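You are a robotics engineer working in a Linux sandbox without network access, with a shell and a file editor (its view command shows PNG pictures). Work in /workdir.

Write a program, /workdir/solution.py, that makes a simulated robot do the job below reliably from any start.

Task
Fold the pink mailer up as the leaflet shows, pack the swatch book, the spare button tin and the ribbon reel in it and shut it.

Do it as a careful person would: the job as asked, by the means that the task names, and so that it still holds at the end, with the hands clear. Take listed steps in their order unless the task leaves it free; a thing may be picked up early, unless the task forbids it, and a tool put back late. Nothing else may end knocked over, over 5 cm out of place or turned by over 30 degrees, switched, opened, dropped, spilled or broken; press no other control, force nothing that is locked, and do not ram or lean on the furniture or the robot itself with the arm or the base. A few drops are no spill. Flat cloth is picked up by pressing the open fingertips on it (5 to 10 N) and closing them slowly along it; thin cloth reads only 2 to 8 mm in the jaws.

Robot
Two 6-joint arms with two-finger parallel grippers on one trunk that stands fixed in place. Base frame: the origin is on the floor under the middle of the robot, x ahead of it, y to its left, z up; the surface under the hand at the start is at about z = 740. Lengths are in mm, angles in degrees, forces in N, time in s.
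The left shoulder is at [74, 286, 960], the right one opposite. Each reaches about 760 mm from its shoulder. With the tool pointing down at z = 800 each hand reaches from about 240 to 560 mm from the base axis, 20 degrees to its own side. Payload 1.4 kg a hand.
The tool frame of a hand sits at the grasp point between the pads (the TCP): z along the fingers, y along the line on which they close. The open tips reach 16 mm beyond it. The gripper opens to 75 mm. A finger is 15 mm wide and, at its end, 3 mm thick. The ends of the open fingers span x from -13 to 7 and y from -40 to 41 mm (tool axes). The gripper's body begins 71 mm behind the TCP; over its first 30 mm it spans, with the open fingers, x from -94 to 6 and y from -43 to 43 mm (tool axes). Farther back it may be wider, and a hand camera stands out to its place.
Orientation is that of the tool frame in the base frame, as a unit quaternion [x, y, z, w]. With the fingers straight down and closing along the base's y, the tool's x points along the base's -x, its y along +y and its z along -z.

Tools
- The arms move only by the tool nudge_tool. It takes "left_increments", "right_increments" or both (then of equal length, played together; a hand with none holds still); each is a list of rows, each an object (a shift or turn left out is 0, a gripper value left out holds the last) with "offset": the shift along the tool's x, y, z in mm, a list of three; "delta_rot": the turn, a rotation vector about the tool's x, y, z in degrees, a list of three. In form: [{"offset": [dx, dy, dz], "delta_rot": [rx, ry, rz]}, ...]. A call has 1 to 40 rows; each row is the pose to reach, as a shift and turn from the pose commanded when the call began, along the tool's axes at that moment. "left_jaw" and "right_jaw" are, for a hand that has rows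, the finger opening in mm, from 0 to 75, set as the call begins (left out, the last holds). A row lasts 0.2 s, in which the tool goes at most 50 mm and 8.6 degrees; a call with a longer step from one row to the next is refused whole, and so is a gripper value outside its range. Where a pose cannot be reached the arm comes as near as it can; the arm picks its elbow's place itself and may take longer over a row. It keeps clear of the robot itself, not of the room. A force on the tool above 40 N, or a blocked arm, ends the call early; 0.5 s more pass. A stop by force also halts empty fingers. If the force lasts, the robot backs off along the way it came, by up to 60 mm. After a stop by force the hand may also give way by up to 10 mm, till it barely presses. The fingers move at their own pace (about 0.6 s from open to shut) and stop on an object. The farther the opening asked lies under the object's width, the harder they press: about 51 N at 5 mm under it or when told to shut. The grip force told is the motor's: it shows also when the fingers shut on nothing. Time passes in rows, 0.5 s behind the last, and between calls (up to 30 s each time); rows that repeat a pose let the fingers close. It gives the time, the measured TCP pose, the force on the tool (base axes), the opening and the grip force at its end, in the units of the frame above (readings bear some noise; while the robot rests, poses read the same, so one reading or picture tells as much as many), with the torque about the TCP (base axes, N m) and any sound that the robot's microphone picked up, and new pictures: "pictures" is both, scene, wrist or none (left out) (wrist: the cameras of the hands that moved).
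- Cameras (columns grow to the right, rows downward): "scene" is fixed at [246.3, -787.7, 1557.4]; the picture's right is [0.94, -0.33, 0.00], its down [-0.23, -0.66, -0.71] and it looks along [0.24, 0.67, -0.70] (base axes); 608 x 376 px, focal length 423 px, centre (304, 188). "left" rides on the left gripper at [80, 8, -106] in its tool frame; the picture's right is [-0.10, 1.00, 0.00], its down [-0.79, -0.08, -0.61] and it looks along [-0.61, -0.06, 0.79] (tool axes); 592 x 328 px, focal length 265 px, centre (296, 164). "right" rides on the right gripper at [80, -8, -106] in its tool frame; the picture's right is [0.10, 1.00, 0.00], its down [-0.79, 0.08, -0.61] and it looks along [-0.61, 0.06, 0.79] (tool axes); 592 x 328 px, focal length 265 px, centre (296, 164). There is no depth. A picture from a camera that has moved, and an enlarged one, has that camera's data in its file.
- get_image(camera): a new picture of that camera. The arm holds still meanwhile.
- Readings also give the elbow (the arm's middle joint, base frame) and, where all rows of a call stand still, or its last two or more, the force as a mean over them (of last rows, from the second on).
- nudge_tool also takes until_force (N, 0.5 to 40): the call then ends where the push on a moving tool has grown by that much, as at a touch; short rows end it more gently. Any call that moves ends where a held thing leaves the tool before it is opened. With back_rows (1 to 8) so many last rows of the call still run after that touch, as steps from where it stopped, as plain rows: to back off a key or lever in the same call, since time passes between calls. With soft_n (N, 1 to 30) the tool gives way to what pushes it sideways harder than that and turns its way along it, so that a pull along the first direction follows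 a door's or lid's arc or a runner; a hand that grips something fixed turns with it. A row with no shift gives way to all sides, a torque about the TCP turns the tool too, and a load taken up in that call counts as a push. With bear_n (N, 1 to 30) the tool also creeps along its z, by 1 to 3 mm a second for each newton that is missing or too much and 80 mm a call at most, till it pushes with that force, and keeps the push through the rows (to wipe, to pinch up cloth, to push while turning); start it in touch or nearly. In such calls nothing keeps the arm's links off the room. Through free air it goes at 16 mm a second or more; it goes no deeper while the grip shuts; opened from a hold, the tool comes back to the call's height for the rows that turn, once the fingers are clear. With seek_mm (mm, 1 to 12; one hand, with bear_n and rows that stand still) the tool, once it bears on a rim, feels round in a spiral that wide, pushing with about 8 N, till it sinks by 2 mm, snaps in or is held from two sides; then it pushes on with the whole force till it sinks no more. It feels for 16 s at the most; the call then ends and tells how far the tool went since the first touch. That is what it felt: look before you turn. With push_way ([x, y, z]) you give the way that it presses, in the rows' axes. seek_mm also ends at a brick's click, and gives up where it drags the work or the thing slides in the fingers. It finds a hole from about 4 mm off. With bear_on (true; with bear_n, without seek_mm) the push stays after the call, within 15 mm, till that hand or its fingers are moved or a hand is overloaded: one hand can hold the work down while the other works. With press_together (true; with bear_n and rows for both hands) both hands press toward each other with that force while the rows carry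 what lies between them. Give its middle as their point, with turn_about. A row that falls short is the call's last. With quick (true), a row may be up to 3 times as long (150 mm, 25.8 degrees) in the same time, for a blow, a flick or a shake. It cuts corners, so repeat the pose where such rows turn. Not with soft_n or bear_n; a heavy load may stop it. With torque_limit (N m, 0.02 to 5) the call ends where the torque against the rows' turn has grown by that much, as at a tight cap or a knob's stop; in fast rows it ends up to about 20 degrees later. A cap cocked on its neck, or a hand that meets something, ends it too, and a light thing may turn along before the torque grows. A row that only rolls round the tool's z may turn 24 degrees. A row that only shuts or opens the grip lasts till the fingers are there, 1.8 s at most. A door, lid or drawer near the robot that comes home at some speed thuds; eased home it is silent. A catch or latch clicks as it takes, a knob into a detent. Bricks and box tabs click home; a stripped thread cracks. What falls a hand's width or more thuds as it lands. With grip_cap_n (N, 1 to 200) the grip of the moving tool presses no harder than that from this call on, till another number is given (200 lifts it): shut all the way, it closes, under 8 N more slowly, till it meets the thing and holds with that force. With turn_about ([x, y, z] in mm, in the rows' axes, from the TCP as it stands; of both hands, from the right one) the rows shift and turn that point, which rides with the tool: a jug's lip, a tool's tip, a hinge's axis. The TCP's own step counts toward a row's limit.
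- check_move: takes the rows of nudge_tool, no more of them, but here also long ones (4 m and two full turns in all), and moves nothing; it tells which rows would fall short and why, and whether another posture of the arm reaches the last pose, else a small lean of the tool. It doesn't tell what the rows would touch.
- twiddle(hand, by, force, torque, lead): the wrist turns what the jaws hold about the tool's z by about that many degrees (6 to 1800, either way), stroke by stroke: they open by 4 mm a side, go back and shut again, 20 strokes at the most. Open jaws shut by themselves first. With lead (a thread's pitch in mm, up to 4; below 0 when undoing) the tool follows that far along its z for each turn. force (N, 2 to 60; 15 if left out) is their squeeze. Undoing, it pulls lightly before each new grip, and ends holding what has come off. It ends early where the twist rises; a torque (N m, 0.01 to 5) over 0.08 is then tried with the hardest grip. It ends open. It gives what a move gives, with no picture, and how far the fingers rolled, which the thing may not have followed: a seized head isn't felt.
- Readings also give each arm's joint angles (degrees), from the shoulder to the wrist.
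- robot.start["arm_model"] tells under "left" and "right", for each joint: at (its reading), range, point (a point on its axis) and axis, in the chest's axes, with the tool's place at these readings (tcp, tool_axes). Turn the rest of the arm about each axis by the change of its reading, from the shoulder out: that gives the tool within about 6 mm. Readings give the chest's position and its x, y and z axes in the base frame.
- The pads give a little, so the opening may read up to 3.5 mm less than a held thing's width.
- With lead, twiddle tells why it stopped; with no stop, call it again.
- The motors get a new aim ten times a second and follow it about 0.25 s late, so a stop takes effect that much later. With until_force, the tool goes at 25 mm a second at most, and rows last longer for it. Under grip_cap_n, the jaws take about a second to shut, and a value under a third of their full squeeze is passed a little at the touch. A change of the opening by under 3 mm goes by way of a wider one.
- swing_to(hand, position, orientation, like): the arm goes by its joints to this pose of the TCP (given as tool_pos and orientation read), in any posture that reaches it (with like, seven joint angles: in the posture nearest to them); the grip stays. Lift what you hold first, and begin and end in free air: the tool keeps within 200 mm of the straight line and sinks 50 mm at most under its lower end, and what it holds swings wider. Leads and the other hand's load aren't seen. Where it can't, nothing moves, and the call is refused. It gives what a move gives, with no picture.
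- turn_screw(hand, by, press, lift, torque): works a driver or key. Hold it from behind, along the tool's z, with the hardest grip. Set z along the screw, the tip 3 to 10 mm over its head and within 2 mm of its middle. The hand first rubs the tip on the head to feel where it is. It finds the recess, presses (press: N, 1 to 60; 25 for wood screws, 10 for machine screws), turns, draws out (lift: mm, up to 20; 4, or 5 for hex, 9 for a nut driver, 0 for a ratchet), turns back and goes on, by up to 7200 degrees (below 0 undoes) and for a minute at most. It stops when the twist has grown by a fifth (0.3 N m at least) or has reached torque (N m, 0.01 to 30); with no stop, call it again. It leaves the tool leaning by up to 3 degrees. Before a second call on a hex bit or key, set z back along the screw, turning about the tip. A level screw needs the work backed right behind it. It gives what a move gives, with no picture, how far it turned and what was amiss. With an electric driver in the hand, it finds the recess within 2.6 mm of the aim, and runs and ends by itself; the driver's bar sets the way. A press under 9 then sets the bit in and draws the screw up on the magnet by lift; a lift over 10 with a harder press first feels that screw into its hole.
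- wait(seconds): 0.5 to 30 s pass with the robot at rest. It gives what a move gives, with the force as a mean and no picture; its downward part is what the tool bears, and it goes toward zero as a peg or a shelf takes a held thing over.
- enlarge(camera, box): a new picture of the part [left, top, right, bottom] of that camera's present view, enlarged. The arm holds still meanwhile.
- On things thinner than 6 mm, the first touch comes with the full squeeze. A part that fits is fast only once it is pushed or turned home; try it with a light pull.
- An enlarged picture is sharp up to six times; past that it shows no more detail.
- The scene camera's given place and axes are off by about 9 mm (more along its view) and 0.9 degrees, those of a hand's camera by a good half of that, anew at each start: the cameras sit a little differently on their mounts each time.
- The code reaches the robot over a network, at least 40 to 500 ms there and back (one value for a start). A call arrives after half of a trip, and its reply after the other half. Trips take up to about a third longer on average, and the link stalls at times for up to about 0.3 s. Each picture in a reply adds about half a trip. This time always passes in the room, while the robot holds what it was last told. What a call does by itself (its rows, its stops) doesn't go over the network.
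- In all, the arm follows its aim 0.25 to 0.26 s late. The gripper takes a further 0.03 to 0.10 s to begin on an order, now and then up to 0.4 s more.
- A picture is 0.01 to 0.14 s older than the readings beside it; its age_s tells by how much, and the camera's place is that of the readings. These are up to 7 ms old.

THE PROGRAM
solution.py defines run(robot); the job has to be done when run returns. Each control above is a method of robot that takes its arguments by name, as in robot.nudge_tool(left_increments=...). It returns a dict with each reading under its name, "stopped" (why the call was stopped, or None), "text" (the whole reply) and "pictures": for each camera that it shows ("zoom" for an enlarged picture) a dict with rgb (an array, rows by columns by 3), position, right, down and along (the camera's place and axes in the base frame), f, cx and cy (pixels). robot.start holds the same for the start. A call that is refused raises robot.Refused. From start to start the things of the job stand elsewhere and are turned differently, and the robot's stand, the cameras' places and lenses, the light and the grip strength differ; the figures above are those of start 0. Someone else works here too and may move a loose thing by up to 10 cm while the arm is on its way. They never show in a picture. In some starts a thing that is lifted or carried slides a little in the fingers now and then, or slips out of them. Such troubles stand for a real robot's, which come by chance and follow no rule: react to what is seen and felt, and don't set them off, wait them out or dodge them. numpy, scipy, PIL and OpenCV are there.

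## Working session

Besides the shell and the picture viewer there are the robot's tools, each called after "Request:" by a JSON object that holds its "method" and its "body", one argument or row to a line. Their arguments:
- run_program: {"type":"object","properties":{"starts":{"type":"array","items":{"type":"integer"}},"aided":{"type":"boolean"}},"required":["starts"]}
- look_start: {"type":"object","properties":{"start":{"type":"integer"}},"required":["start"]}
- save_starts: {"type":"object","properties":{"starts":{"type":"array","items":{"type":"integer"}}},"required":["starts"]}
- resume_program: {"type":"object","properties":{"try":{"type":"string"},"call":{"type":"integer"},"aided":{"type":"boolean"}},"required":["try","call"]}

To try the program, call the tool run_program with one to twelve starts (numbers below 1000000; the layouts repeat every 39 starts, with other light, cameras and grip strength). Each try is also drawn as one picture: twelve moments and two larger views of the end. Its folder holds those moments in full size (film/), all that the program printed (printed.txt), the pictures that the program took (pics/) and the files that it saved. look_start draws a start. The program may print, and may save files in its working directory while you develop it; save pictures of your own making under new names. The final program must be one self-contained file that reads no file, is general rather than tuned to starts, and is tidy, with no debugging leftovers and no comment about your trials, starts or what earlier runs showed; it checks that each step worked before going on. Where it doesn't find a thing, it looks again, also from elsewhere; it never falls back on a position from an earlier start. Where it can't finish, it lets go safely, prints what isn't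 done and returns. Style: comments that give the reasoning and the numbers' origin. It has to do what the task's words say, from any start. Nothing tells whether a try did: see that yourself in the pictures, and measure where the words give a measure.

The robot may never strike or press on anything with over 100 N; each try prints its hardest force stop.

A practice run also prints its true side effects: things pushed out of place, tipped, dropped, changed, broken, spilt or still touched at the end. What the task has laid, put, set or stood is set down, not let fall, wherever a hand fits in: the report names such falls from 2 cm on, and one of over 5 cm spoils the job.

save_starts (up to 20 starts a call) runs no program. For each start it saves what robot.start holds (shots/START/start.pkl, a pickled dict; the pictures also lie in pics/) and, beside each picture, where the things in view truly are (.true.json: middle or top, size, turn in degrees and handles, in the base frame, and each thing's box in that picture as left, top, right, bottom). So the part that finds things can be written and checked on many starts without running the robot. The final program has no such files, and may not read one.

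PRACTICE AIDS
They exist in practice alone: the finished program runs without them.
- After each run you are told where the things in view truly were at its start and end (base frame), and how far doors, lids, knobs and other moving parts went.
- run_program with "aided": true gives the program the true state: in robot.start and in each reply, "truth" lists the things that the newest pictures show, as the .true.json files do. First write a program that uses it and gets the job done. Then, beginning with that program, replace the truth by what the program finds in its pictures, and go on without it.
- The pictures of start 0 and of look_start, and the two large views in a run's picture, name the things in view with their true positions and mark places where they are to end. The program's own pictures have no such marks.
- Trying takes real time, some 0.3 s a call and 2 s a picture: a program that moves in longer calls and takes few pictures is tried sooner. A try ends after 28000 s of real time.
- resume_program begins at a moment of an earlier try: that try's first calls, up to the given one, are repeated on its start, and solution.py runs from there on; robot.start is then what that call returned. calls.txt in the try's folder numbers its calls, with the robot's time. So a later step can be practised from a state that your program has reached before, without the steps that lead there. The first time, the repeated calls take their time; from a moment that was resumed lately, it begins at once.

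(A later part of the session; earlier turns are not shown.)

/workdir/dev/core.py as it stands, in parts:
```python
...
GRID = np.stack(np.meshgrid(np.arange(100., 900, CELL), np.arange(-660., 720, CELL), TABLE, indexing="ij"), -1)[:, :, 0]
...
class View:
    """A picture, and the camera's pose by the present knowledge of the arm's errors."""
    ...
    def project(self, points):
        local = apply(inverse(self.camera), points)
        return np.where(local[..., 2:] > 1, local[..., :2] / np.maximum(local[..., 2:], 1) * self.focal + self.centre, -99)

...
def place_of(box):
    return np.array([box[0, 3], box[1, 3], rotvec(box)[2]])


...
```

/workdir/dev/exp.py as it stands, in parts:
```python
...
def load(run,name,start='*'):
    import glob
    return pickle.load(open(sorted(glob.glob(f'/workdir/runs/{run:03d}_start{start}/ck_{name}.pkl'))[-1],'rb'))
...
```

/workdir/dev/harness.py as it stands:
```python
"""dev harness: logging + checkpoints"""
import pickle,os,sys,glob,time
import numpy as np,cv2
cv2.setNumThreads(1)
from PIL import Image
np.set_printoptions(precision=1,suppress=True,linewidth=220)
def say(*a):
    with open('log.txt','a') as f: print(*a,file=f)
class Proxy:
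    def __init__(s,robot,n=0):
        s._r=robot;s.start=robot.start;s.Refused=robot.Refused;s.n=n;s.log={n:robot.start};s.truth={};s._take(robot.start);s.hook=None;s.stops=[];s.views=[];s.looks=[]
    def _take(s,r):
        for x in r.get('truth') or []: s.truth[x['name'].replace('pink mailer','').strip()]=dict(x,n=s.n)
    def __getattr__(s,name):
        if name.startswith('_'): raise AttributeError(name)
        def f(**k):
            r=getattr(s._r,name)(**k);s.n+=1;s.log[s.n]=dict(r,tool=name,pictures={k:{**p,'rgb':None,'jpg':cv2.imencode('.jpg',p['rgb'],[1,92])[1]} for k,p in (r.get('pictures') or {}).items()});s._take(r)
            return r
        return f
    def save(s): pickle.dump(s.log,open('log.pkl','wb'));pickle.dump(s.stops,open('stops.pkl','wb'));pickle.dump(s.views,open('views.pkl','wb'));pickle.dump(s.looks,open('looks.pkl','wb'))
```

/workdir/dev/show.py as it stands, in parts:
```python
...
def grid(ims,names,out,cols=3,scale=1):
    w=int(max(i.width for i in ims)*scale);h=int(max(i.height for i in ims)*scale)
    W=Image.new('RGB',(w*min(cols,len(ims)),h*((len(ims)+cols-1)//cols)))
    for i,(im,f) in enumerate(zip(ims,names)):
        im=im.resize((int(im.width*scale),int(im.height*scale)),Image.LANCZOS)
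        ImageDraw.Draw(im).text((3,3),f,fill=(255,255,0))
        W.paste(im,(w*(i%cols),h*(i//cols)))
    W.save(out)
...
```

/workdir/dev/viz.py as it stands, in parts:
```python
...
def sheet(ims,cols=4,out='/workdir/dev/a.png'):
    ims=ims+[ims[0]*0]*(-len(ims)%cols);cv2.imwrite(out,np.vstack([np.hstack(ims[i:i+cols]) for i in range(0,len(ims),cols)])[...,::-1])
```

View /workdir/dev/a.png

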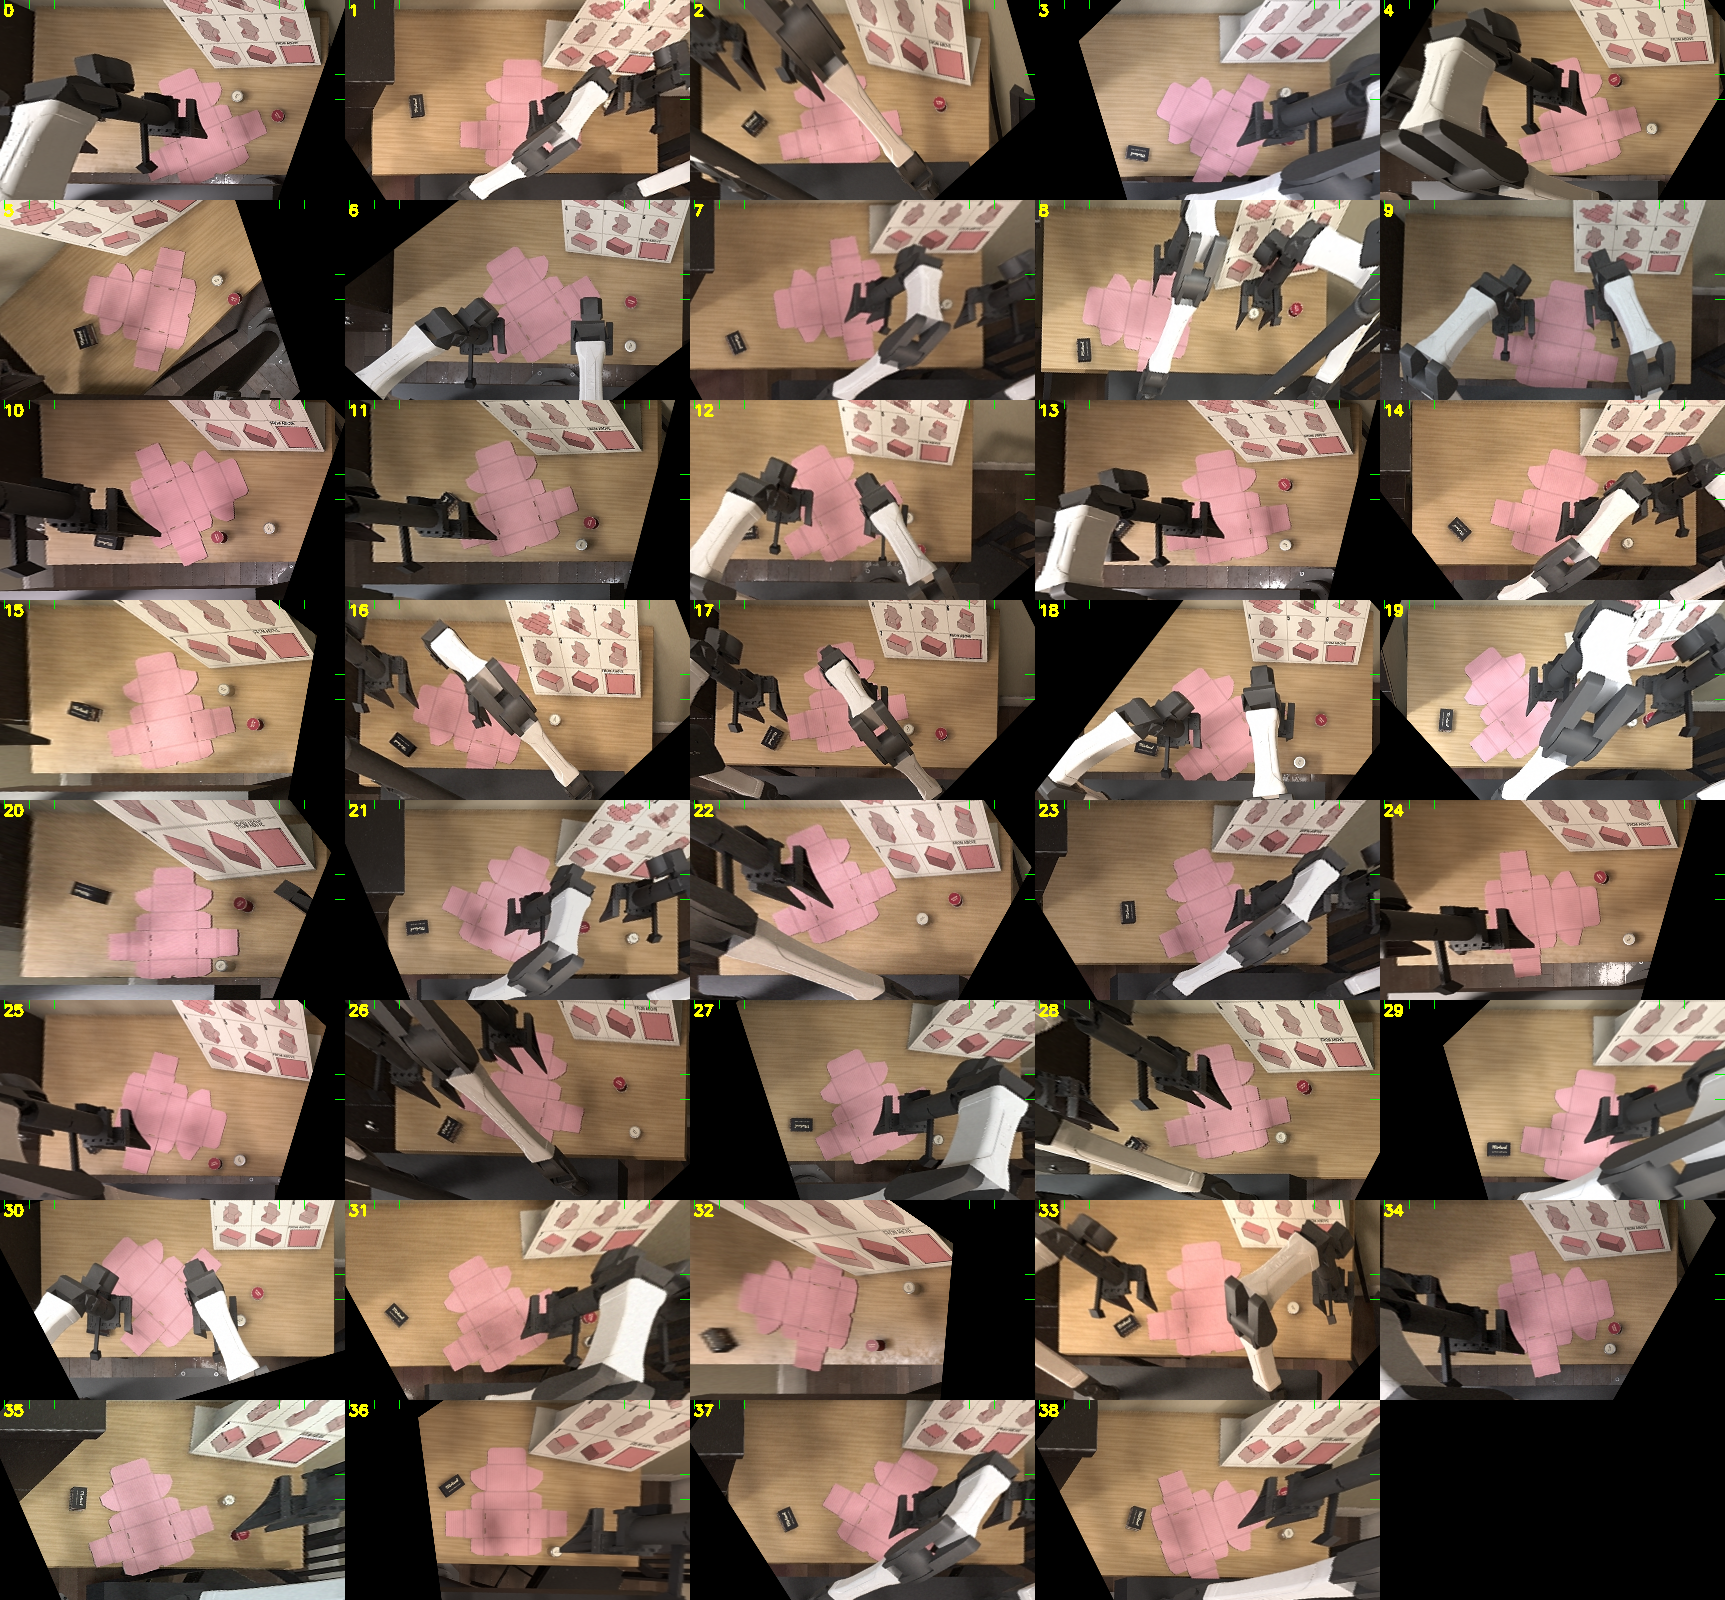

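```bash
cd /workdir/dev; cat > t3.py <<'EOF'
from exp import *
import glob
from viz import sheet
ims=[]
for f in sorted(glob.glob('/workdir/runs/06[5-7]_start*/ck_start.pkl')+glob.glob('/workdir/runs/06[5-7]_start*/ck_clear.pkl')):
    B=pickle.load(open(f,'rb'))[1];T=B.table;s=f.split('/')[-2]
    ends=[GRID[0,(T[i]>0).nonzero()[0].max(),1] for i in range(50,110,10)]
    print(s,ends,[place_of(t.place) for t in B.things])
    im=np.repeat(np.clip(T*1.+128*(T>0),0,255).astype('u1')[::-1,::-1,None],3,2).copy()
    cv2.putText(im,s,(3,15),0,.5,(255,255,0),1);ims.append(im)
sheet(ims,5)
EOF
python3 t3.py
```

```text
066_start0 [np.float64(576.0), np.float64(580.0), np.float64(580.0), np.float64(580.0), np.float64(580.0), np.float64(580.0)] [array([332., 516.,   0.]), array([ 320., -440.,    0.]), array([ 320., -524.,    0.])]
067_start11 [np.float64(628.0), np.float64(628.0), np.float64(628.0), np.float64(628.0), np.float64(628.0), np.float64(628.0)] [array([304., 520., 135.]), array([ 320., -440.,    0.]), array([ 320., -356.,    0.])]
067_start13 [np.float64(576.0), np.float64(576.0), np.float64(580.0), np.float64(576.0), np.float64(576.0), np.float64(576.0)] [array([332., 508., 135.]), array([ 320., -524.,    0.]), array([ 320., -440.,    0.])]
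067_start16 [np.float64(624.0), np.float64(624.0), np.float64(624.0), np.float64(624.0), np.float64(624.0), np.float64(624.0)] [array([300., 520.,  45.]), array([ 236., -440.,  -60.]), array([ 320., -440.,    0.])]
067_start18 [np.float64(528.0), np.float64(528.0), np.float64(528.0), np.float64(524.0), np.float64(524.0), np.float64(524.0)] [array([300., 464., 105.]), array([ 410., -420.,    0.]), array([ 320., -440.,    0.])]
067_start2 [np.float64(672.0), np.float64(676.0), np.float64(676.0), np.float64(676.0), np.float64(676.0), np.float64(676.0)] [array([300., 520., 135.]), array([ 320., -436.,    0.]), array([ 236., -440.,  -30.])]
067_start25 [np.float64(572.0), np.float64(572.0), np.float64(572.0), np.float64(572.0), np.float64(572.0), np.float64(572.0)] [array([300., 508., 135.]), array([ 320., -524.,  -15.]), array([ 320., -440.,    0.])]
067_start3 [np.float64(652.0), np.float64(676.0), np.float64(676.0), np.float64(676.0), np.float64(676.0), np.float64(676.0)] [array([320., 520., 105.]), array([ 320., -440.,    0.]), array([ 320., -356.,    0.])]
067_start9 [np.float64(620.0), np.float64(620.0), np.float64(620.0), np.float64(620.0), np.float64(620.0), np.float64(620.0)] [array([300., 520.,  45.]), array([ 320., -440.,    0.]), array([ 236., -440.,  -60.])]
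```

View /workdir/dev/a.png

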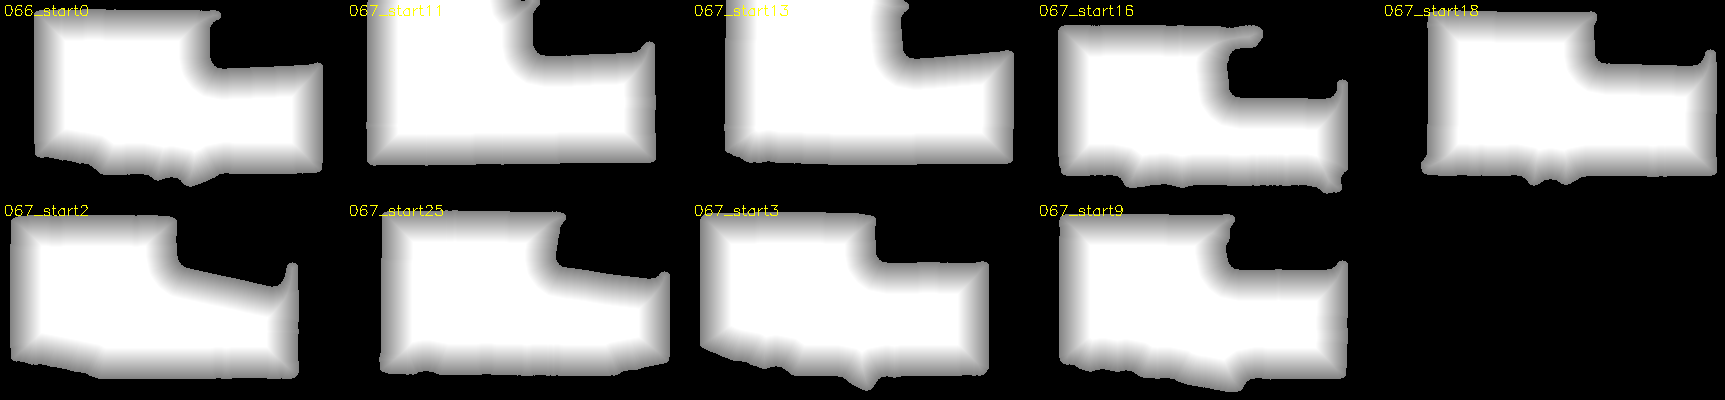

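```bash
cd /workdir/dev; python3 -c "
from show import *
S=[7,32,36,16,20,5]
grid([Image.open(f'/workdir/shots/{s}/pics/000_scene.png') for s in S],list(map(str,S)),'a.png',3,1)"
```

```text
(no output)
```

View /workdir/dev/a.png

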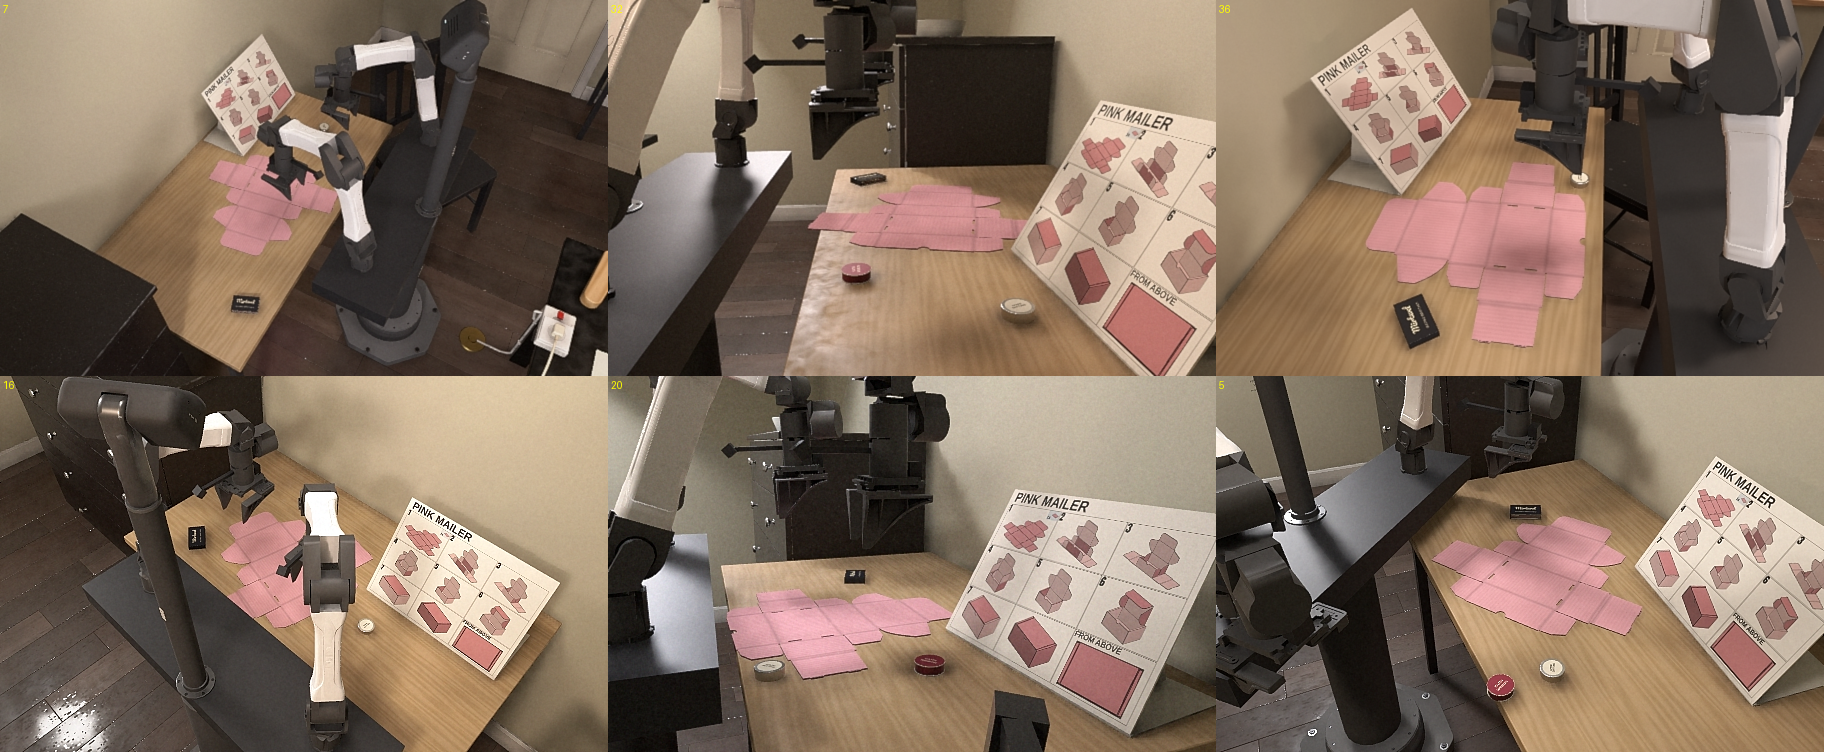

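```bash
cd /workdir/dev; cat > t3.py <<'EOF'
from exp import *
from viz import sheet
ims=[]
for s in (7,36,14,35):
    st=pickle.load(open(f'/workdir/shots/{s}/start.pkl','rb'))
    v=View(st['pictures']['scene']);im=cv2.resize(v.rgb,None,fx=1.4,fy=1.4);im=(255*(im/255)**.6).astype('u1')
    end={7:-424,36:-574,14:-574,35:-474}[s]
    for z,c in((0,(0,255,0)),(740,(255,0,0)),(900,(0,0,255))):
        for dy in(0,100,200):
            p=v.project(np.array([[x,end-dy,z] for x in(100,300,500)]))*1.4
            cv2.polylines(im,[p.astype('i4')],False,c)
    ims.append(im)
sheet(ims,2)
EOF
python3 t3.py
```

```text
(no output)
```

View /workdir/dev/a.png

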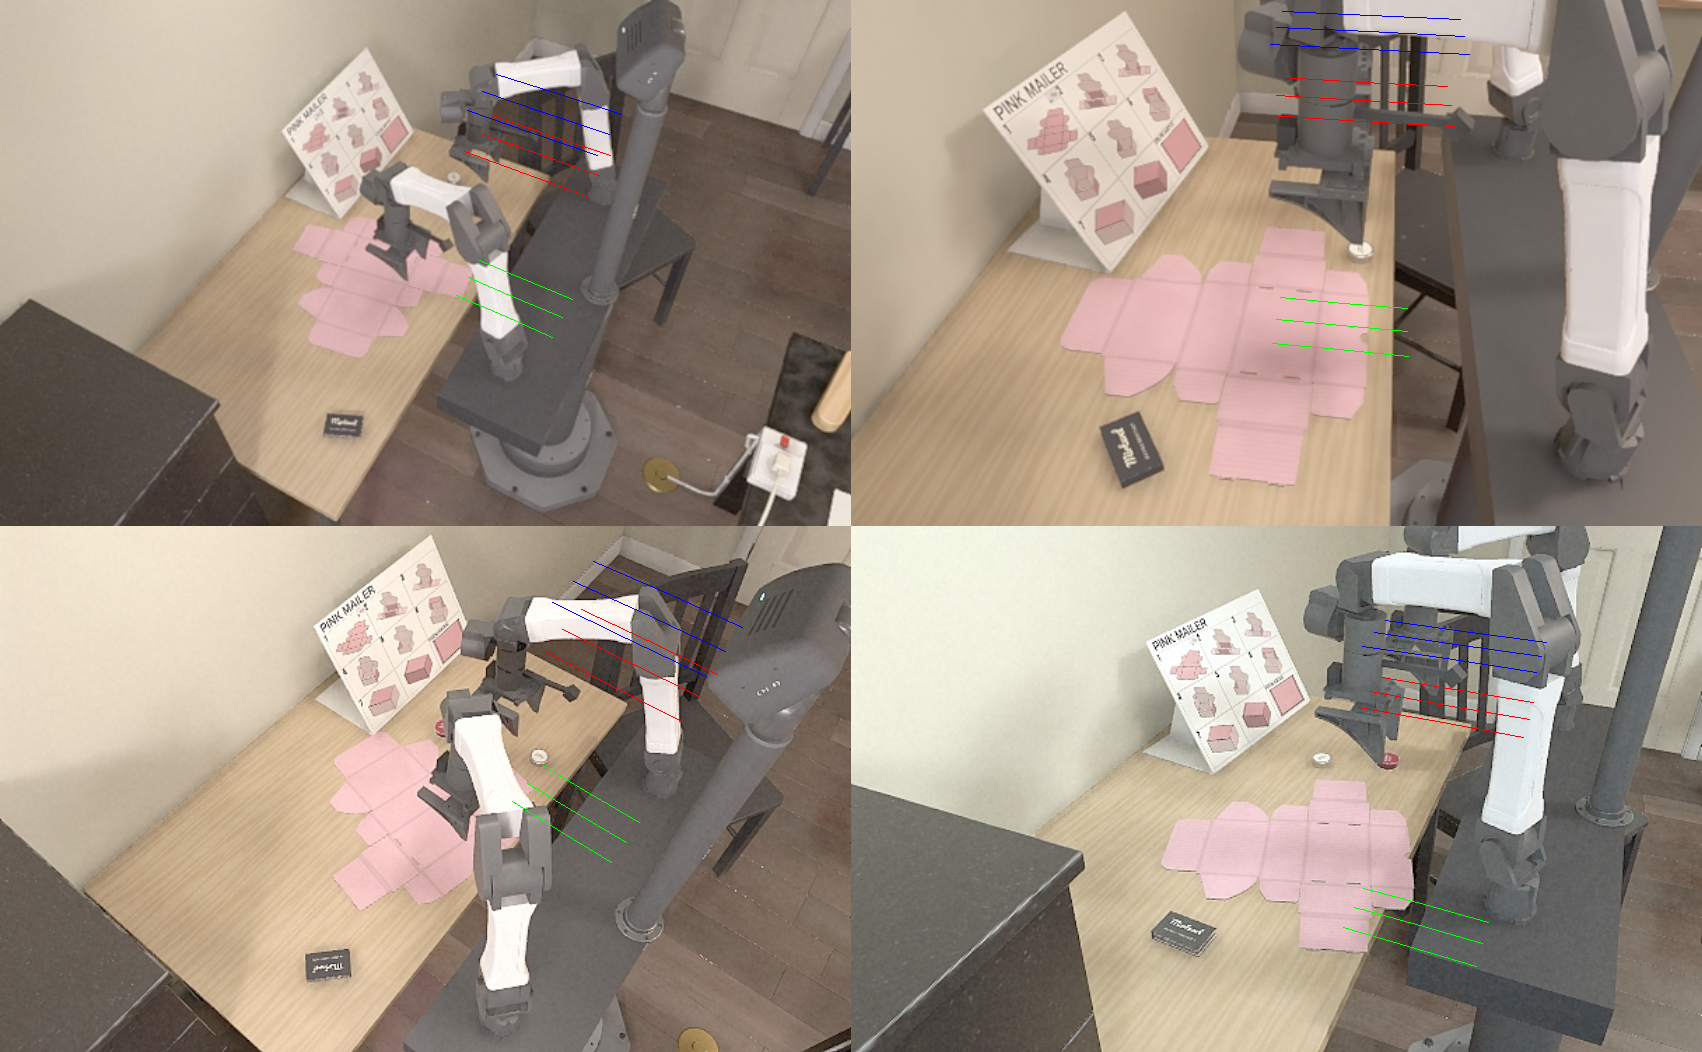

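```bash
cd /workdir; sed -n 264,303p runs/067_start13/log.txt | cut -c1-150; echo; sed -n 329,352p runs/067_start13/log.txt | cut -c1-150
```

```text
[301] l -223,-25,22 off 0,-3,-2 F -0.8,-0.6,0.8 o0 
[302] l -161,-25,109 off 0,-3,-2 F 0.2,-0.2,0.6 o0 
[303] l -177,-20,95 off 4,-1,2 F 0.3,0.3,-0.1 o52 
[304] l -111,-21,112 off 2,-1,1 F 0.5,-0.0,-0.0 o52 
   SEE 305: box 378 -3 741 -90.0 0 Louter=89 Ltop=5 Linner=4 Lwing=2
[306] l -77,-21,99 off 5,-1,1 F 0.2,-0.1,-1.5 o52 
   SEE 307: box 378 -3 741 -90.0 0 Louter=90 Ltop=41 Linner=14
[308] l -74,-22,71 off 3,-0,0 F -0.9,0.0,-2.5 o52 
   SEE 309: box 378 -3 741 -90.0 0 Louter=87 Ltop=85 Linner=17 LbackE=93
[310] l -69,-22,54 off -0,-0,-0 F -0.3,0.0,-2.5 o52 
[311] l -74,-23,47 off 0,-0,-1 F 0.2,-0.3,-2.4 o42 
[312] l -79,-23,42 off -0,-1,-1 F -0.0,-0.2,-2.0 o32 
[313] l -84,-23,38 off -1,-1,-2 F 0.2,-0.0,-2.2 o23 
[314] l -86,-23,38 off 2,-1,-0 F -0.3,0.2,-3.0 o18 
   SEE 315: box 378 -3 741 -90.0 0 LfrontE=90 Louter=90 Ltop=82 Linner=85 LbackE=92 Lwing=1
[316] l -90,-23,39 off 1,-1,-1 F -0.1,0.2,0.2 o9 
[317] l -90,-23,39 off 1,-1,5 F 0.3,0.8,-6.0 o9 
[324] l -95,-31,20 off -4,-9,-6 F -0.2,0.1,-2.8 o10 
[325] l -96,-30,14 off -4,-7,-5 F -0.1,-0.0,-6.0 o10 
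   SEE 326: box 380 2 741 -89.0 0 Router=1 front=89 Ltop=79 Linner=101 LbackE=90
[327] l -95,-30,15 off 0,-0,-1 F -0.3,-0.2,1.0 o10 
[328] l -95,-30,15 off 0,-0,-1 F -0.3,-0.2,0.9 o14 
[329] l -93,-26,38 off -2,-4,-4 F 0.1,-0.1,1.9 o14 
[330] l -94,-26,38 off -3,-4,-2 F 0.5,0.3,0.5 o9 
[331] l -94,-26,37 off -3,-4,3 F 1.0,1.1,-6.4 o9 
[332] l -95,-26,37 off -3,-3,11 F 1.6,2.2,-14.3 o9 
[333] l -95,-26,36 off -3,-2,17 F 2.0,3.1,-21.1 o9 
   SEE 334: box 380 2 741 -89.0 0 RfrontE=90 Linner=102
[335] l -95,-25,37 off 0,0,-1 F -0.1,-0.3,0.7 o9 
[336] l -95,-25,37 off -0,0,-1 F -0.1,-0.3,0.6 o13 
[337] l -93,-25,39 off -3,-3,-3 F 0.1,-0.1,1.2 o13 
[341] l -95,-26,39 off -5,-4,-1 F 0.6,0.4,-0.3 o10 
[342] l -95,-25,33 off -5,-3,-1 F 0.4,0.1,-2.6 o10 
[343] l -95,-28,19 off -5,-5,-7 F -0.2,-0.6,-1.7 o10  click, click
   SEE 344: box 381 3 741 -89.0 0 Ltop=81 Linner=100
[345] l -95,-28,18 off -0,-0,-3 F -0.3,-0.5,2.0 o10 
[346] l -95,-28,18 off -0,-0,-3 F -0.3,-0.5,2.1 o24 
[347] l -90,-21,104 off -0,1,-1 F 0.1,-0.0,0.4 o24 
[348] l -289,-57,219 off 1,0,0 F -0.1,0.1,-0.7 o24 
   SEE 351: box 381 3 741 -89.0 0 Ltop=80 Linner=99

[377] r 223,-24,22 off -0,-2,-2 F 0.8,-0.6,0.6 o0 
[378] r 162,-23,111 off -0,-1,-0 F -0.2,0.0,1.1 o0 
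[379] r 177,-19,95 off -3,-1,2 F -0.7,0.0,-0.6 o52 
[380] r 111,-19,114 off -3,0,2 F -0.8,0.1,-0.9 o52 
   SEE 381: box 378 4 742 -88.0 0 Router=90 Rtop=5 Rinner=4
[382] r 78,-21,99 off -4,-0,1 F -0.6,0.0,-1.8 o52 
   SEE 383: box 378 4 742 -88.0 0 Rtop=41 Rinner=13
[384] r 76,-22,72 off -1,-0,1 F 0.4,0.4,-3.3 o52 
   SEE 385: box 378 4 742 -88.0 0 Router=86 Rtop=86 Rinner=15 RbackE=93
[386] r 70,-22,55 off 1,-0,1 F 0.2,-0.1,-3.0 o52 
[387] r 74,-23,46 off 0,-1,-2 F 0.2,-0.6,-1.4 o42 
[388] r 79,-24,40 off 1,-2,-3 F 0.4,-0.6,-0.8 o32 
[389] r 83,-25,36 off 0,-3,-4 F 0.6,-0.6,-0.4 o24 
[390] r 86,-25,37 off -2,-3,-1 F 0.4,0.4,-2.5 o17 
   SEE 391: box 378 4 742 -88.0 0 Router=90 Rtop=80 Rinner=87 RbackE=92 back=84
[392] r 91,-23,38 off 0,-1,-2 F 0.1,0.2,0.8 o9 
[393] r 90,-24,37 off -0,-2,3 F -0.2,0.9,-5.2 o9 
[394] r 91,-24,28 off -0,-1,2 F -0.2,0.7,-7.7 o10  click, click
   SEE 395: box 378 5 741 -88.0 0 Rtop=81 Rinner=99 front=90 RbackE=90
[396] r 91,-23,29 off -0,1,-1 F 0.1,-0.4,0.9 o10 
[397] r 90,-23,29 off -0,1,-1 F 0.1,-0.4,0.8 o24 
[398] r 91,-23,103 off 1,-1,-2 F -0.2,0.0,0.5 o24 
[399] r 287,-64,218 off -1,-0,-1 F -0.0,0.1,-0.1 o24 
   SEE 402: box 378 4 742 -88.0 0 Rinner=98
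```

```bash
cd /workdir/dev; cat > t3.py <<'EOF'
import pickle,sys
L=pickle.load(open(f'/workdir/runs/{sys.argv[1]}/log.pkl','rb'))
for i in range(int(sys.argv[2]),int(sys.argv[3])):
    r=L[i]
    if 'left_opening' in r and r['tool']!='swing_to': print(i,r['tool'][:5],r['left_opening'],r['left_grasp_force'],r['right_opening'],r['right_grasp_force'],r['left_wrist_force'],r['right_wrist_force'],(r['stopped'] or '')[:150],r.get('heard',''))
EOF
python3 t3.py 067_start13 303 350;  python3 t3.py 067_start13 385 402
```

```text
303 nudge 52.1 0.1 2.7 51.1 [-0.7, -0.1, 0.5] [-0.5, -1.3, 14.6]  
304 nudge 52.1 0.1 2.7 51.1 [0.6, 0.7, -1.0] [-0.4, 0.8, 13.9]  
306 nudge 52.1 0.0 2.7 51.2 [-1.3, 0.8, 1.6] [-0.8, 0.4, 13.2]  
308 nudge 52.1 0.2 2.7 50.8 [-1.1, 0.3, 1.9] [-0.2, -0.6, 12.8]  
310 nudge 52.1 0.0 2.7 51.1 [-0.2, -0.1, 3.2] [0.2, -0.7, 14.5]  
311 nudge 42.1 0.7 2.7 51.3 [0.0, 0.0, 3.4] [-0.6, -0.6, 13.1]  
312 nudge 32.4 1.4 2.7 50.4 [0.5, 0.0, 3.6] [0.8, -1.4, 15.0]  
313 nudge 22.7 0.6 2.7 51.2 [-0.5, -0.9, 1.6] [-0.8, -1.0, 14.6]  
314 nudge 17.6 18.4 2.7 51.4 [-1.7, 0.2, 8.1] [-0.2, 0.1, 12.6]  
316 nudge 8.9 12.4 2.7 51.3 [0.6, -0.4, 0.0] [-0.8, -0.2, 14.5]  
317 nudge 9.2 12.9 2.7 51.4 [-0.9, -0.1, 10.0] [0.1, -0.1, 13.3]  
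318 nudge 9.7 1.1 2.7 51.3 [0.6, -0.5, -0.5] [0.2, -0.1, -0.1] stopped in row 5 (left hand): the held thing left the tool; the commanded pose is now the measured one 
321 nudge 9.5 2.9 2.7 51.4 [0.4, 1.1, -0.4] [-0.7, 0.0, 0.6] stopped in row 3 (left hand): the held thing left the tool; the commanded pose is now the measured one 
324 nudge 9.7 3.9 2.7 50.8 [-0.2, -0.2, 3.9] [-0.1, 1.0, 12.8]  
325 nudge 9.7 3.4 2.7 50.7 [0.5, 0.6, 5.6] [-0.2, 0.8, 15.4]  
327 nudge 9.5 2.7 2.7 50.3 [0.6, -1.6, 0.3] [-0.1, 0.6, 12.9]  
328 nudge 13.5 0.2 2.7 51.3 [0.4, 0.1, -0.5] [-0.4, 0.4, 12.7]  
329 nudge 13.5 0.3 2.7 51.0 [-1.2, 0.4, -1.1] [1.1, 0.6, 13.8]  
330 nudge 8.9 28.3 2.7 50.8 [0.8, -1.0, 0.8] [-0.8, 0.6, 13.2]  
331 nudge 8.9 28.7 2.7 51.0 [-0.9, 0.3, 8.9] [0.2, 0.8, 12.6]  
332 nudge 8.9 28.1 2.7 51.2 [-2.4, 1.4, 18.5] [-0.3, 0.9, 12.2]  
333 nudge 8.9 28.4 2.7 50.8 [-3.3, 2.0, 21.0] [-0.8, 1.2, 12.5]  
335 nudge 8.9 28.1 2.7 50.8 [-1.1, -0.1, -2.8] [-0.1, -0.2, 14.4]  
336 nudge 13.0 0.1 2.7 50.7 [-0.3, 0.8, -0.5] [-0.1, 0.6, 13.1]  
337 nudge 13.0 0.6 2.7 51.4 [-0.6, 1.0, -1.2] [-0.4, 0.7, 13.6]  
338 nudge 23.8 0.1 2.7 50.8 [1.3, 1.1, 0.0] [0.2, 0.0, -0.2] stopped in row 3 (left hand): the held thing left the tool; the commanded pose is now the measured one 
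341 nudge 9.7 1.5 2.7 51.2 [-1.1, 0.5, -2.4] [0.5, 2.0, 12.5]  
342 nudge 9.7 1.9 2.7 51.2 [0.1, 1.1, 1.9] [-1.2, 1.7, 11.9]  
343 nudge 9.7 1.0 2.7 50.7 [-0.5, 0.2, 2.1] [-1.3, 1.2, 11.9]  click, click
345 nudge 9.7 0.8 2.7 50.4 [1.0, -0.3, -1.5] [-0.1, 1.2, 11.5]  
346 nudge 23.5 0.0 2.7 50.9 [1.9, -0.8, -0.3] [-0.2, 1.5, 11.9]  
347 nudge 23.5 0.0 2.7 51.6 [0.8, 0.5, -0.2] [-0.5, 0.8, 13.0]  
348 nudge 23.5 0.0 2.7 51.0 [0.4, -0.1, -1.0] [-0.4, 1.6, 13.3]  
386 nudge 2.4 51.4 52.4 0.0 [-0.6, 1.0, 14.9] [-0.1, 0.1, 3.3]  
387 nudge 2.4 51.4 42.4 0.1 [-0.1, 0.8, 15.3] [0.2, 0.6, 2.9]  
388 nudge 2.4 51.3 32.4 1.0 [-0.2, -0.3, 15.0] [0.7, 0.0, 3.0]  
389 nudge 2.4 50.9 24.3 1.8 [-0.4, 1.4, 15.1] [0.2, 0.5, 2.6]  
390 nudge 2.4 51.0 17.3 16.9 [-0.7, 1.1, 15.4] [0.4, -0.6, 2.9]  
392 nudge 2.4 51.2 8.9 12.0 [-1.1, 0.5, 15.4] [0.5, 1.2, -0.6]  
393 nudge 2.4 50.7 8.9 12.8 [0.2, 0.3, 14.3] [-0.5, 0.2, 8.5]  
394 nudge 2.4 51.2 9.5 5.5 [-0.7, 1.1, 15.1] [0.6, 0.6, 6.5]  click, click
396 nudge 2.4 50.8 9.5 6.1 [-0.9, 1.1, 15.8] [-1.1, -0.3, -2.6]  
397 nudge 2.4 51.5 24.3 0.0 [-0.8, 1.4, 13.7] [-0.2, -0.4, -1.3]  
398 nudge 2.4 50.8 24.3 0.0 [-0.1, 0.9, 15.1] [-0.3, -0.3, -0.6]  
399 nudge 2.4 50.8 24.3 0.1 [0.9, -0.4, 14.3] [-0.4, 0.6, -1.0]  
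```

```bash
cd /workdir; awk '/CKPT swap1/{f=1} f' runs/067_start25/log.txt | tail -32 | cut -c1-170; echo; awk '/CKPT swap1/{f=1} f' runs/067_start3/log.txt | sed -n '39,200p' | grep -v "^\[.*\] r .* o[23] *$" | cut -c1-150 | head -70
```

```text
[324] l -176,-19,95 off 4,-0,2 F -0.5,-0.4,0.7 o52 
[325] l -110,-21,112 off 4,-2,1 F -1.2,-0.7,2.2 o52 
   SEE 326: box 374 3 741 -90.0 0 back=83 Lwing=2 Louter=90 Ltop=5 Linner=4
[327] l -78,-22,98 off 5,-2,-1 F 0.1,-0.3,-0.3 o52 
   SEE 328: box 374 3 741 -90.0 0 Ltop=43 Linner=13
[329] l -74,-23,70 off 2,-1,-1 F -0.9,0.1,-2.0 o52 
   SEE 330: box 374 3 741 -90.0 0 Louter=87 LbackE=91 Ltop=87 Linner=15
[331] l -72,-24,51 off -3,-2,-3 F -0.2,-0.3,-1.2 o52 
[332] l -75,-24,45 off -0,-2,-3 F 0.1,-0.4,-1.8 o45 
[333] l -79,-25,41 off -1,-3,-2 F -0.2,-0.2,-1.5 o33 
[334] l -83,-25,39 off -0,-3,-1 F 0.2,0.2,-2.9 o23 
[335] l -86,-25,39 off 2,-3,1 F -0.4,0.8,-3.7 o18 
   SEE 336: box 374 3 741 -90.0 0 back=84 Lwing=1 Louter=90 LbackE=90 Ltop=83 Linner=83
[337] l -86,-24,39 off 5,-2,-1 F -0.7,0.9,0.2 o16 
[338] l -86,-25,39 off 4,-3,5 F -0.3,1.8,-6.4 o14 
[339] l -87,-25,38 off 4,-3,12 F 0.4,3.1,-14.5 o13 
[340] l -88,-25,38 off 4,-1,18 F 1.0,3.9,-21.2 o13 
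   SEE 341: box 374 3 741 -90.0 0 Ltop=71 Linner=102
[342] l -87,-25,40 off 0,1,0 F -0.1,-0.1,0.3 o11 
[343] l -86,-25,40 off 1,0,0 F -0.3,-0.0,0.3 o14 
[344] l -88,-24,40 off 3,-2,-2 F -0.9,-0.1,1.7 o14 
[345] l -90,-24,40 off 1,-2,-0 F -0.4,0.2,0.3 o9 
[346] l -90,-24,39 off 1,-2,5 F 0.1,1.3,-6.6 o9 
[347] l -90,-25,39 off 2,-2,13 F 0.9,3.0,-15.3 o9 
[348] l -90,-25,38 off 2,-1,19 F 1.4,4.0,-22.2 o9 
   SEE 349: box 374 3 741 -90.0 0 back=83 Ltop=70 Linner=110
[350] l -90,-23,40 off 0,1,0 F -0.1,-0.2,0.2 o9 
[351] l -90,-25,40 off 0,0,0 F -0.1,-0.0,-0.3 o13 
[352] l -89,-22,42 off 1,-0,0 F 0.0,0.2,-0.7 o13 
[355] l -90,-20,42 off -0,0,-0 F 0.0,0.1,0.1 o10 
TROUBLE a move ended early: stopped in row 3 (right hand): the force on the tool passed its limit at 40 N (the readings are from after the stop); the commanded pose is no
   SEE 356: box 375 3 742 -90.0 0 Ltop=77 Linner=103

[292] l -224,-24,23 off -1,-3,-1 F 0.9,0.5,-0.7 o0 
[293] l -161,-24,111 off 1,-2,-1 F 0.1,0.1,0.7 o0 
[294] l -177,-21,95 off 4,-2,2 F -0.0,-0.1,0.2 o52 
[295] l -112,-21,112 off 2,-2,1 F 0.8,0.1,-0.7 o52 
   SEE 296: box 380 -1 742 -90.0 0 Louter=89 Ltop=5 Linner=4 Lwing=2 back=82
[297] l -79,-23,99 off 4,-2,1 F 0.8,0.2,-2.0 o52 
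   SEE 298: box 380 -1 741 -90.0 0 Louter=90 Ltop=40 Linner=14
[299] l -75,-24,73 off 1,-2,1 F -0.8,0.3,-3.2 o52 
   SEE 300: box 380 -1 741 -90.0 0 LbackE=93 Louter=86 Ltop=84 Linner=16 back=83
[301] l -73,-24,54 off -3,-2,0 F -0.0,-0.2,-2.6 o52 
[302] l -74,-25,46 off -0,-3,-2 F -0.3,-0.4,-1.5 o42 
[303] l -82,-26,40 off -4,-4,-3 F -0.1,-0.3,-0.7 o24 
[304] l -83,-26,37 off 1,-4,-3 F -0.6,-0.2,-0.9 o24 
[305] l -85,-26,37 off 2,-4,-1 F -0.7,0.6,-2.3 o17 
   SEE 306: box 380 -1 742 -90.0 0 LbackE=90 Louter=90 Ltop=80 Linner=88 Lwing=1
[310] l -91,-24,38 off -1,-2,-2 F -0.4,-0.1,1.0 o9 
[311] l -91,-24,37 off -0,-2,3 F 0.1,0.9,-5.3 o10 
[312] l -91,-24,27 off 0,-1,1 F -0.2,0.3,-6.4 o10  click, click
   SEE 313: box 381 0 741 -90.0 0 Ltop=81 Linner=99 LfrontE=90
[314] l -92,-24,27 off -1,0,-1 F -0.1,-0.3,0.6 o9 
[315] l -92,-24,28 off -1,0,-1 F -0.1,-0.3,0.5 o24 
[316] l -92,-23,102 off -2,-1,-3 F 0.1,-0.5,1.0 o24 
[317] l -290,-58,220 off 0,1,2 F -0.0,0.1,-1.7 o24 
   SEE 320: box 381 0 741 -90.0 0 Ltop=80
   LOOK left [378.7   1.3 -90. ] prior off [ 1.2 -0.2] -0.1 {'outer L': 90, 'top L': 80, 'inner L': 99}
[321] l -113,-70,128 off -3,0,-2 F -0.3,-0.5,1.3 o24 
[322] l -51,-57,95 off -3,-1,-0 F 0.1,-0.2,0.9 o45 
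[323] l -51,-57,50 off -3,-0,0 F 0.4,-0.1,0.2 o45 
[324] l -51,-56,50 off -3,0,-0 F 0.3,-0.3,0.4 o2 
[326] r 47,-54,52 off -0,1,2 F -0.1,0.2,-1.3 o45 
[327] r 130,-71,129 off -0,-1,-1 F 0.1,-0.1,-0.1 o45 
[328] l -52,-59,48 off 0,3,1 F -0.4,-0.3,-9.9 o2 
[329] r 291,-58,217 off 1,0,-1 F -0.4,-0.3,2.7 o45 
   SEE 332: box 380 0 742 -90.0 0
   LOOK right [378.3   1.2 -90.2] prior off [-0.1  0.4] 0.1 {}
CKPT swap2 332
[333] r 273,-31,11 off -2,-3,-1 F 1.0,0.1,1.0 o0 
[334] l -53,-61,77 off -5,-5,-5 F -0.2,-0.0,1.9 o2 
[335] r 226,-31,5 off 0,-3,-3 F 0.3,0.3,0.3 o0 
[336] l -52,-59,50 off -4,-3,0 F 0.9,0.5,-0.4 o2 
[337] l -53,-61,48 off -1,0,0 F 0.3,0.2,-10.9 o2 
[338] r 170,-24,105 off -2,-2,0 F -0.5,-0.1,-0.0 o0 
   SEE 339: box 377 2 742 -90.0 0 Router=47 Rtop=8 Rinner=8
[340] r 266,-22,42 off -1,-1,-1 F 0.6,0.0,0.3 o0 
[341] r 271,-34,129 off 1,1,-1 F -0.3,0.0,-0.8 o0 
[342] r 291,-58,218 off 1,-0,-0 F -0.5,-0.0,2.2 o0 
   SEE 345: box 377 2 742 -90.0 0
   LOOK right [374.7   2.7 -90.4] prior off [1.5 3.6] 0.3 {'outer R': 16}
[346] r 220,-23,22 off -3,-2,-2 F 2.5,-0.6,1.8 o0 
[347] r 162,-24,111 off 0,-2,-0 F -1.8,0.5,-1.1 o0 
[348] r 176,-19,97 off -4,-0,3 F -0.9,0.6,-1.2 o52 
[349] r 110,-20,114 off -4,-0,2 F -0.8,0.2,-1.2 o52 
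   SEE 350: box 377 2 742 -90.0 0 Router=89 Rtop=5 Rinner=5
[351] r 77,-22,99 off -5,-1,1 F -0.4,0.2,-2.1 o52 
   SEE 352: box 377 2 742 -90.0 0 Router=90 Rtop=41 Rinner=14
[353] r 76,-23,75 off -1,-1,4 F 0.4,0.6,-4.9 o52 
   SEE 354: box 377 2 742 -90.0 0 Router=84 Rtop=87 Rinner=12
[355] r 72,-23,74 off 3,-1,20 F -1.7,2.8,-14.7 o52 
[356] r 72,-23,74 off -2,-1,26 F -2.0,4.0,-18.7 o42 
[357] r 76,-23,74 off -2,-1,31 F -2.3,4.8,-21.8 o34 
[358] r 81,-22,74 off -2,-0,34 F -2.5,5.5,-24.0 o24 
[359] r 84,-22,74 off -4,0,36 F -2.6,6.0,-25.4 o17 
   SEE 360: box 377 2 741 -90.0 0 RfrontE=93 Router=90 Rtop=88 Rinner=11 RbackE=96
[361] r 86,-20,74 off -5,2,34 F -2.3,5.5,-21.1 o12 
[362] r 86,-21,72 off -4,1,38 F -2.6,6.3,-26.6 o12 
[363] r 87,-22,70 off -4,1,44 F -3.3,7.5,-33.8 o11 
[366] r 86,-20,77 off -0,0,1 F -0.0,0.1,-0.4 o11 
TROUBLE a move ended early: stopped in row 3 (right hand): the force on the tool passed its limit at 41 N (the readings are from after the stop); the 
   SEE 367: box 377 2 742 -90.0 0 RfrontE=91 Rtop=85 Rinner=8 RbackE=92
```

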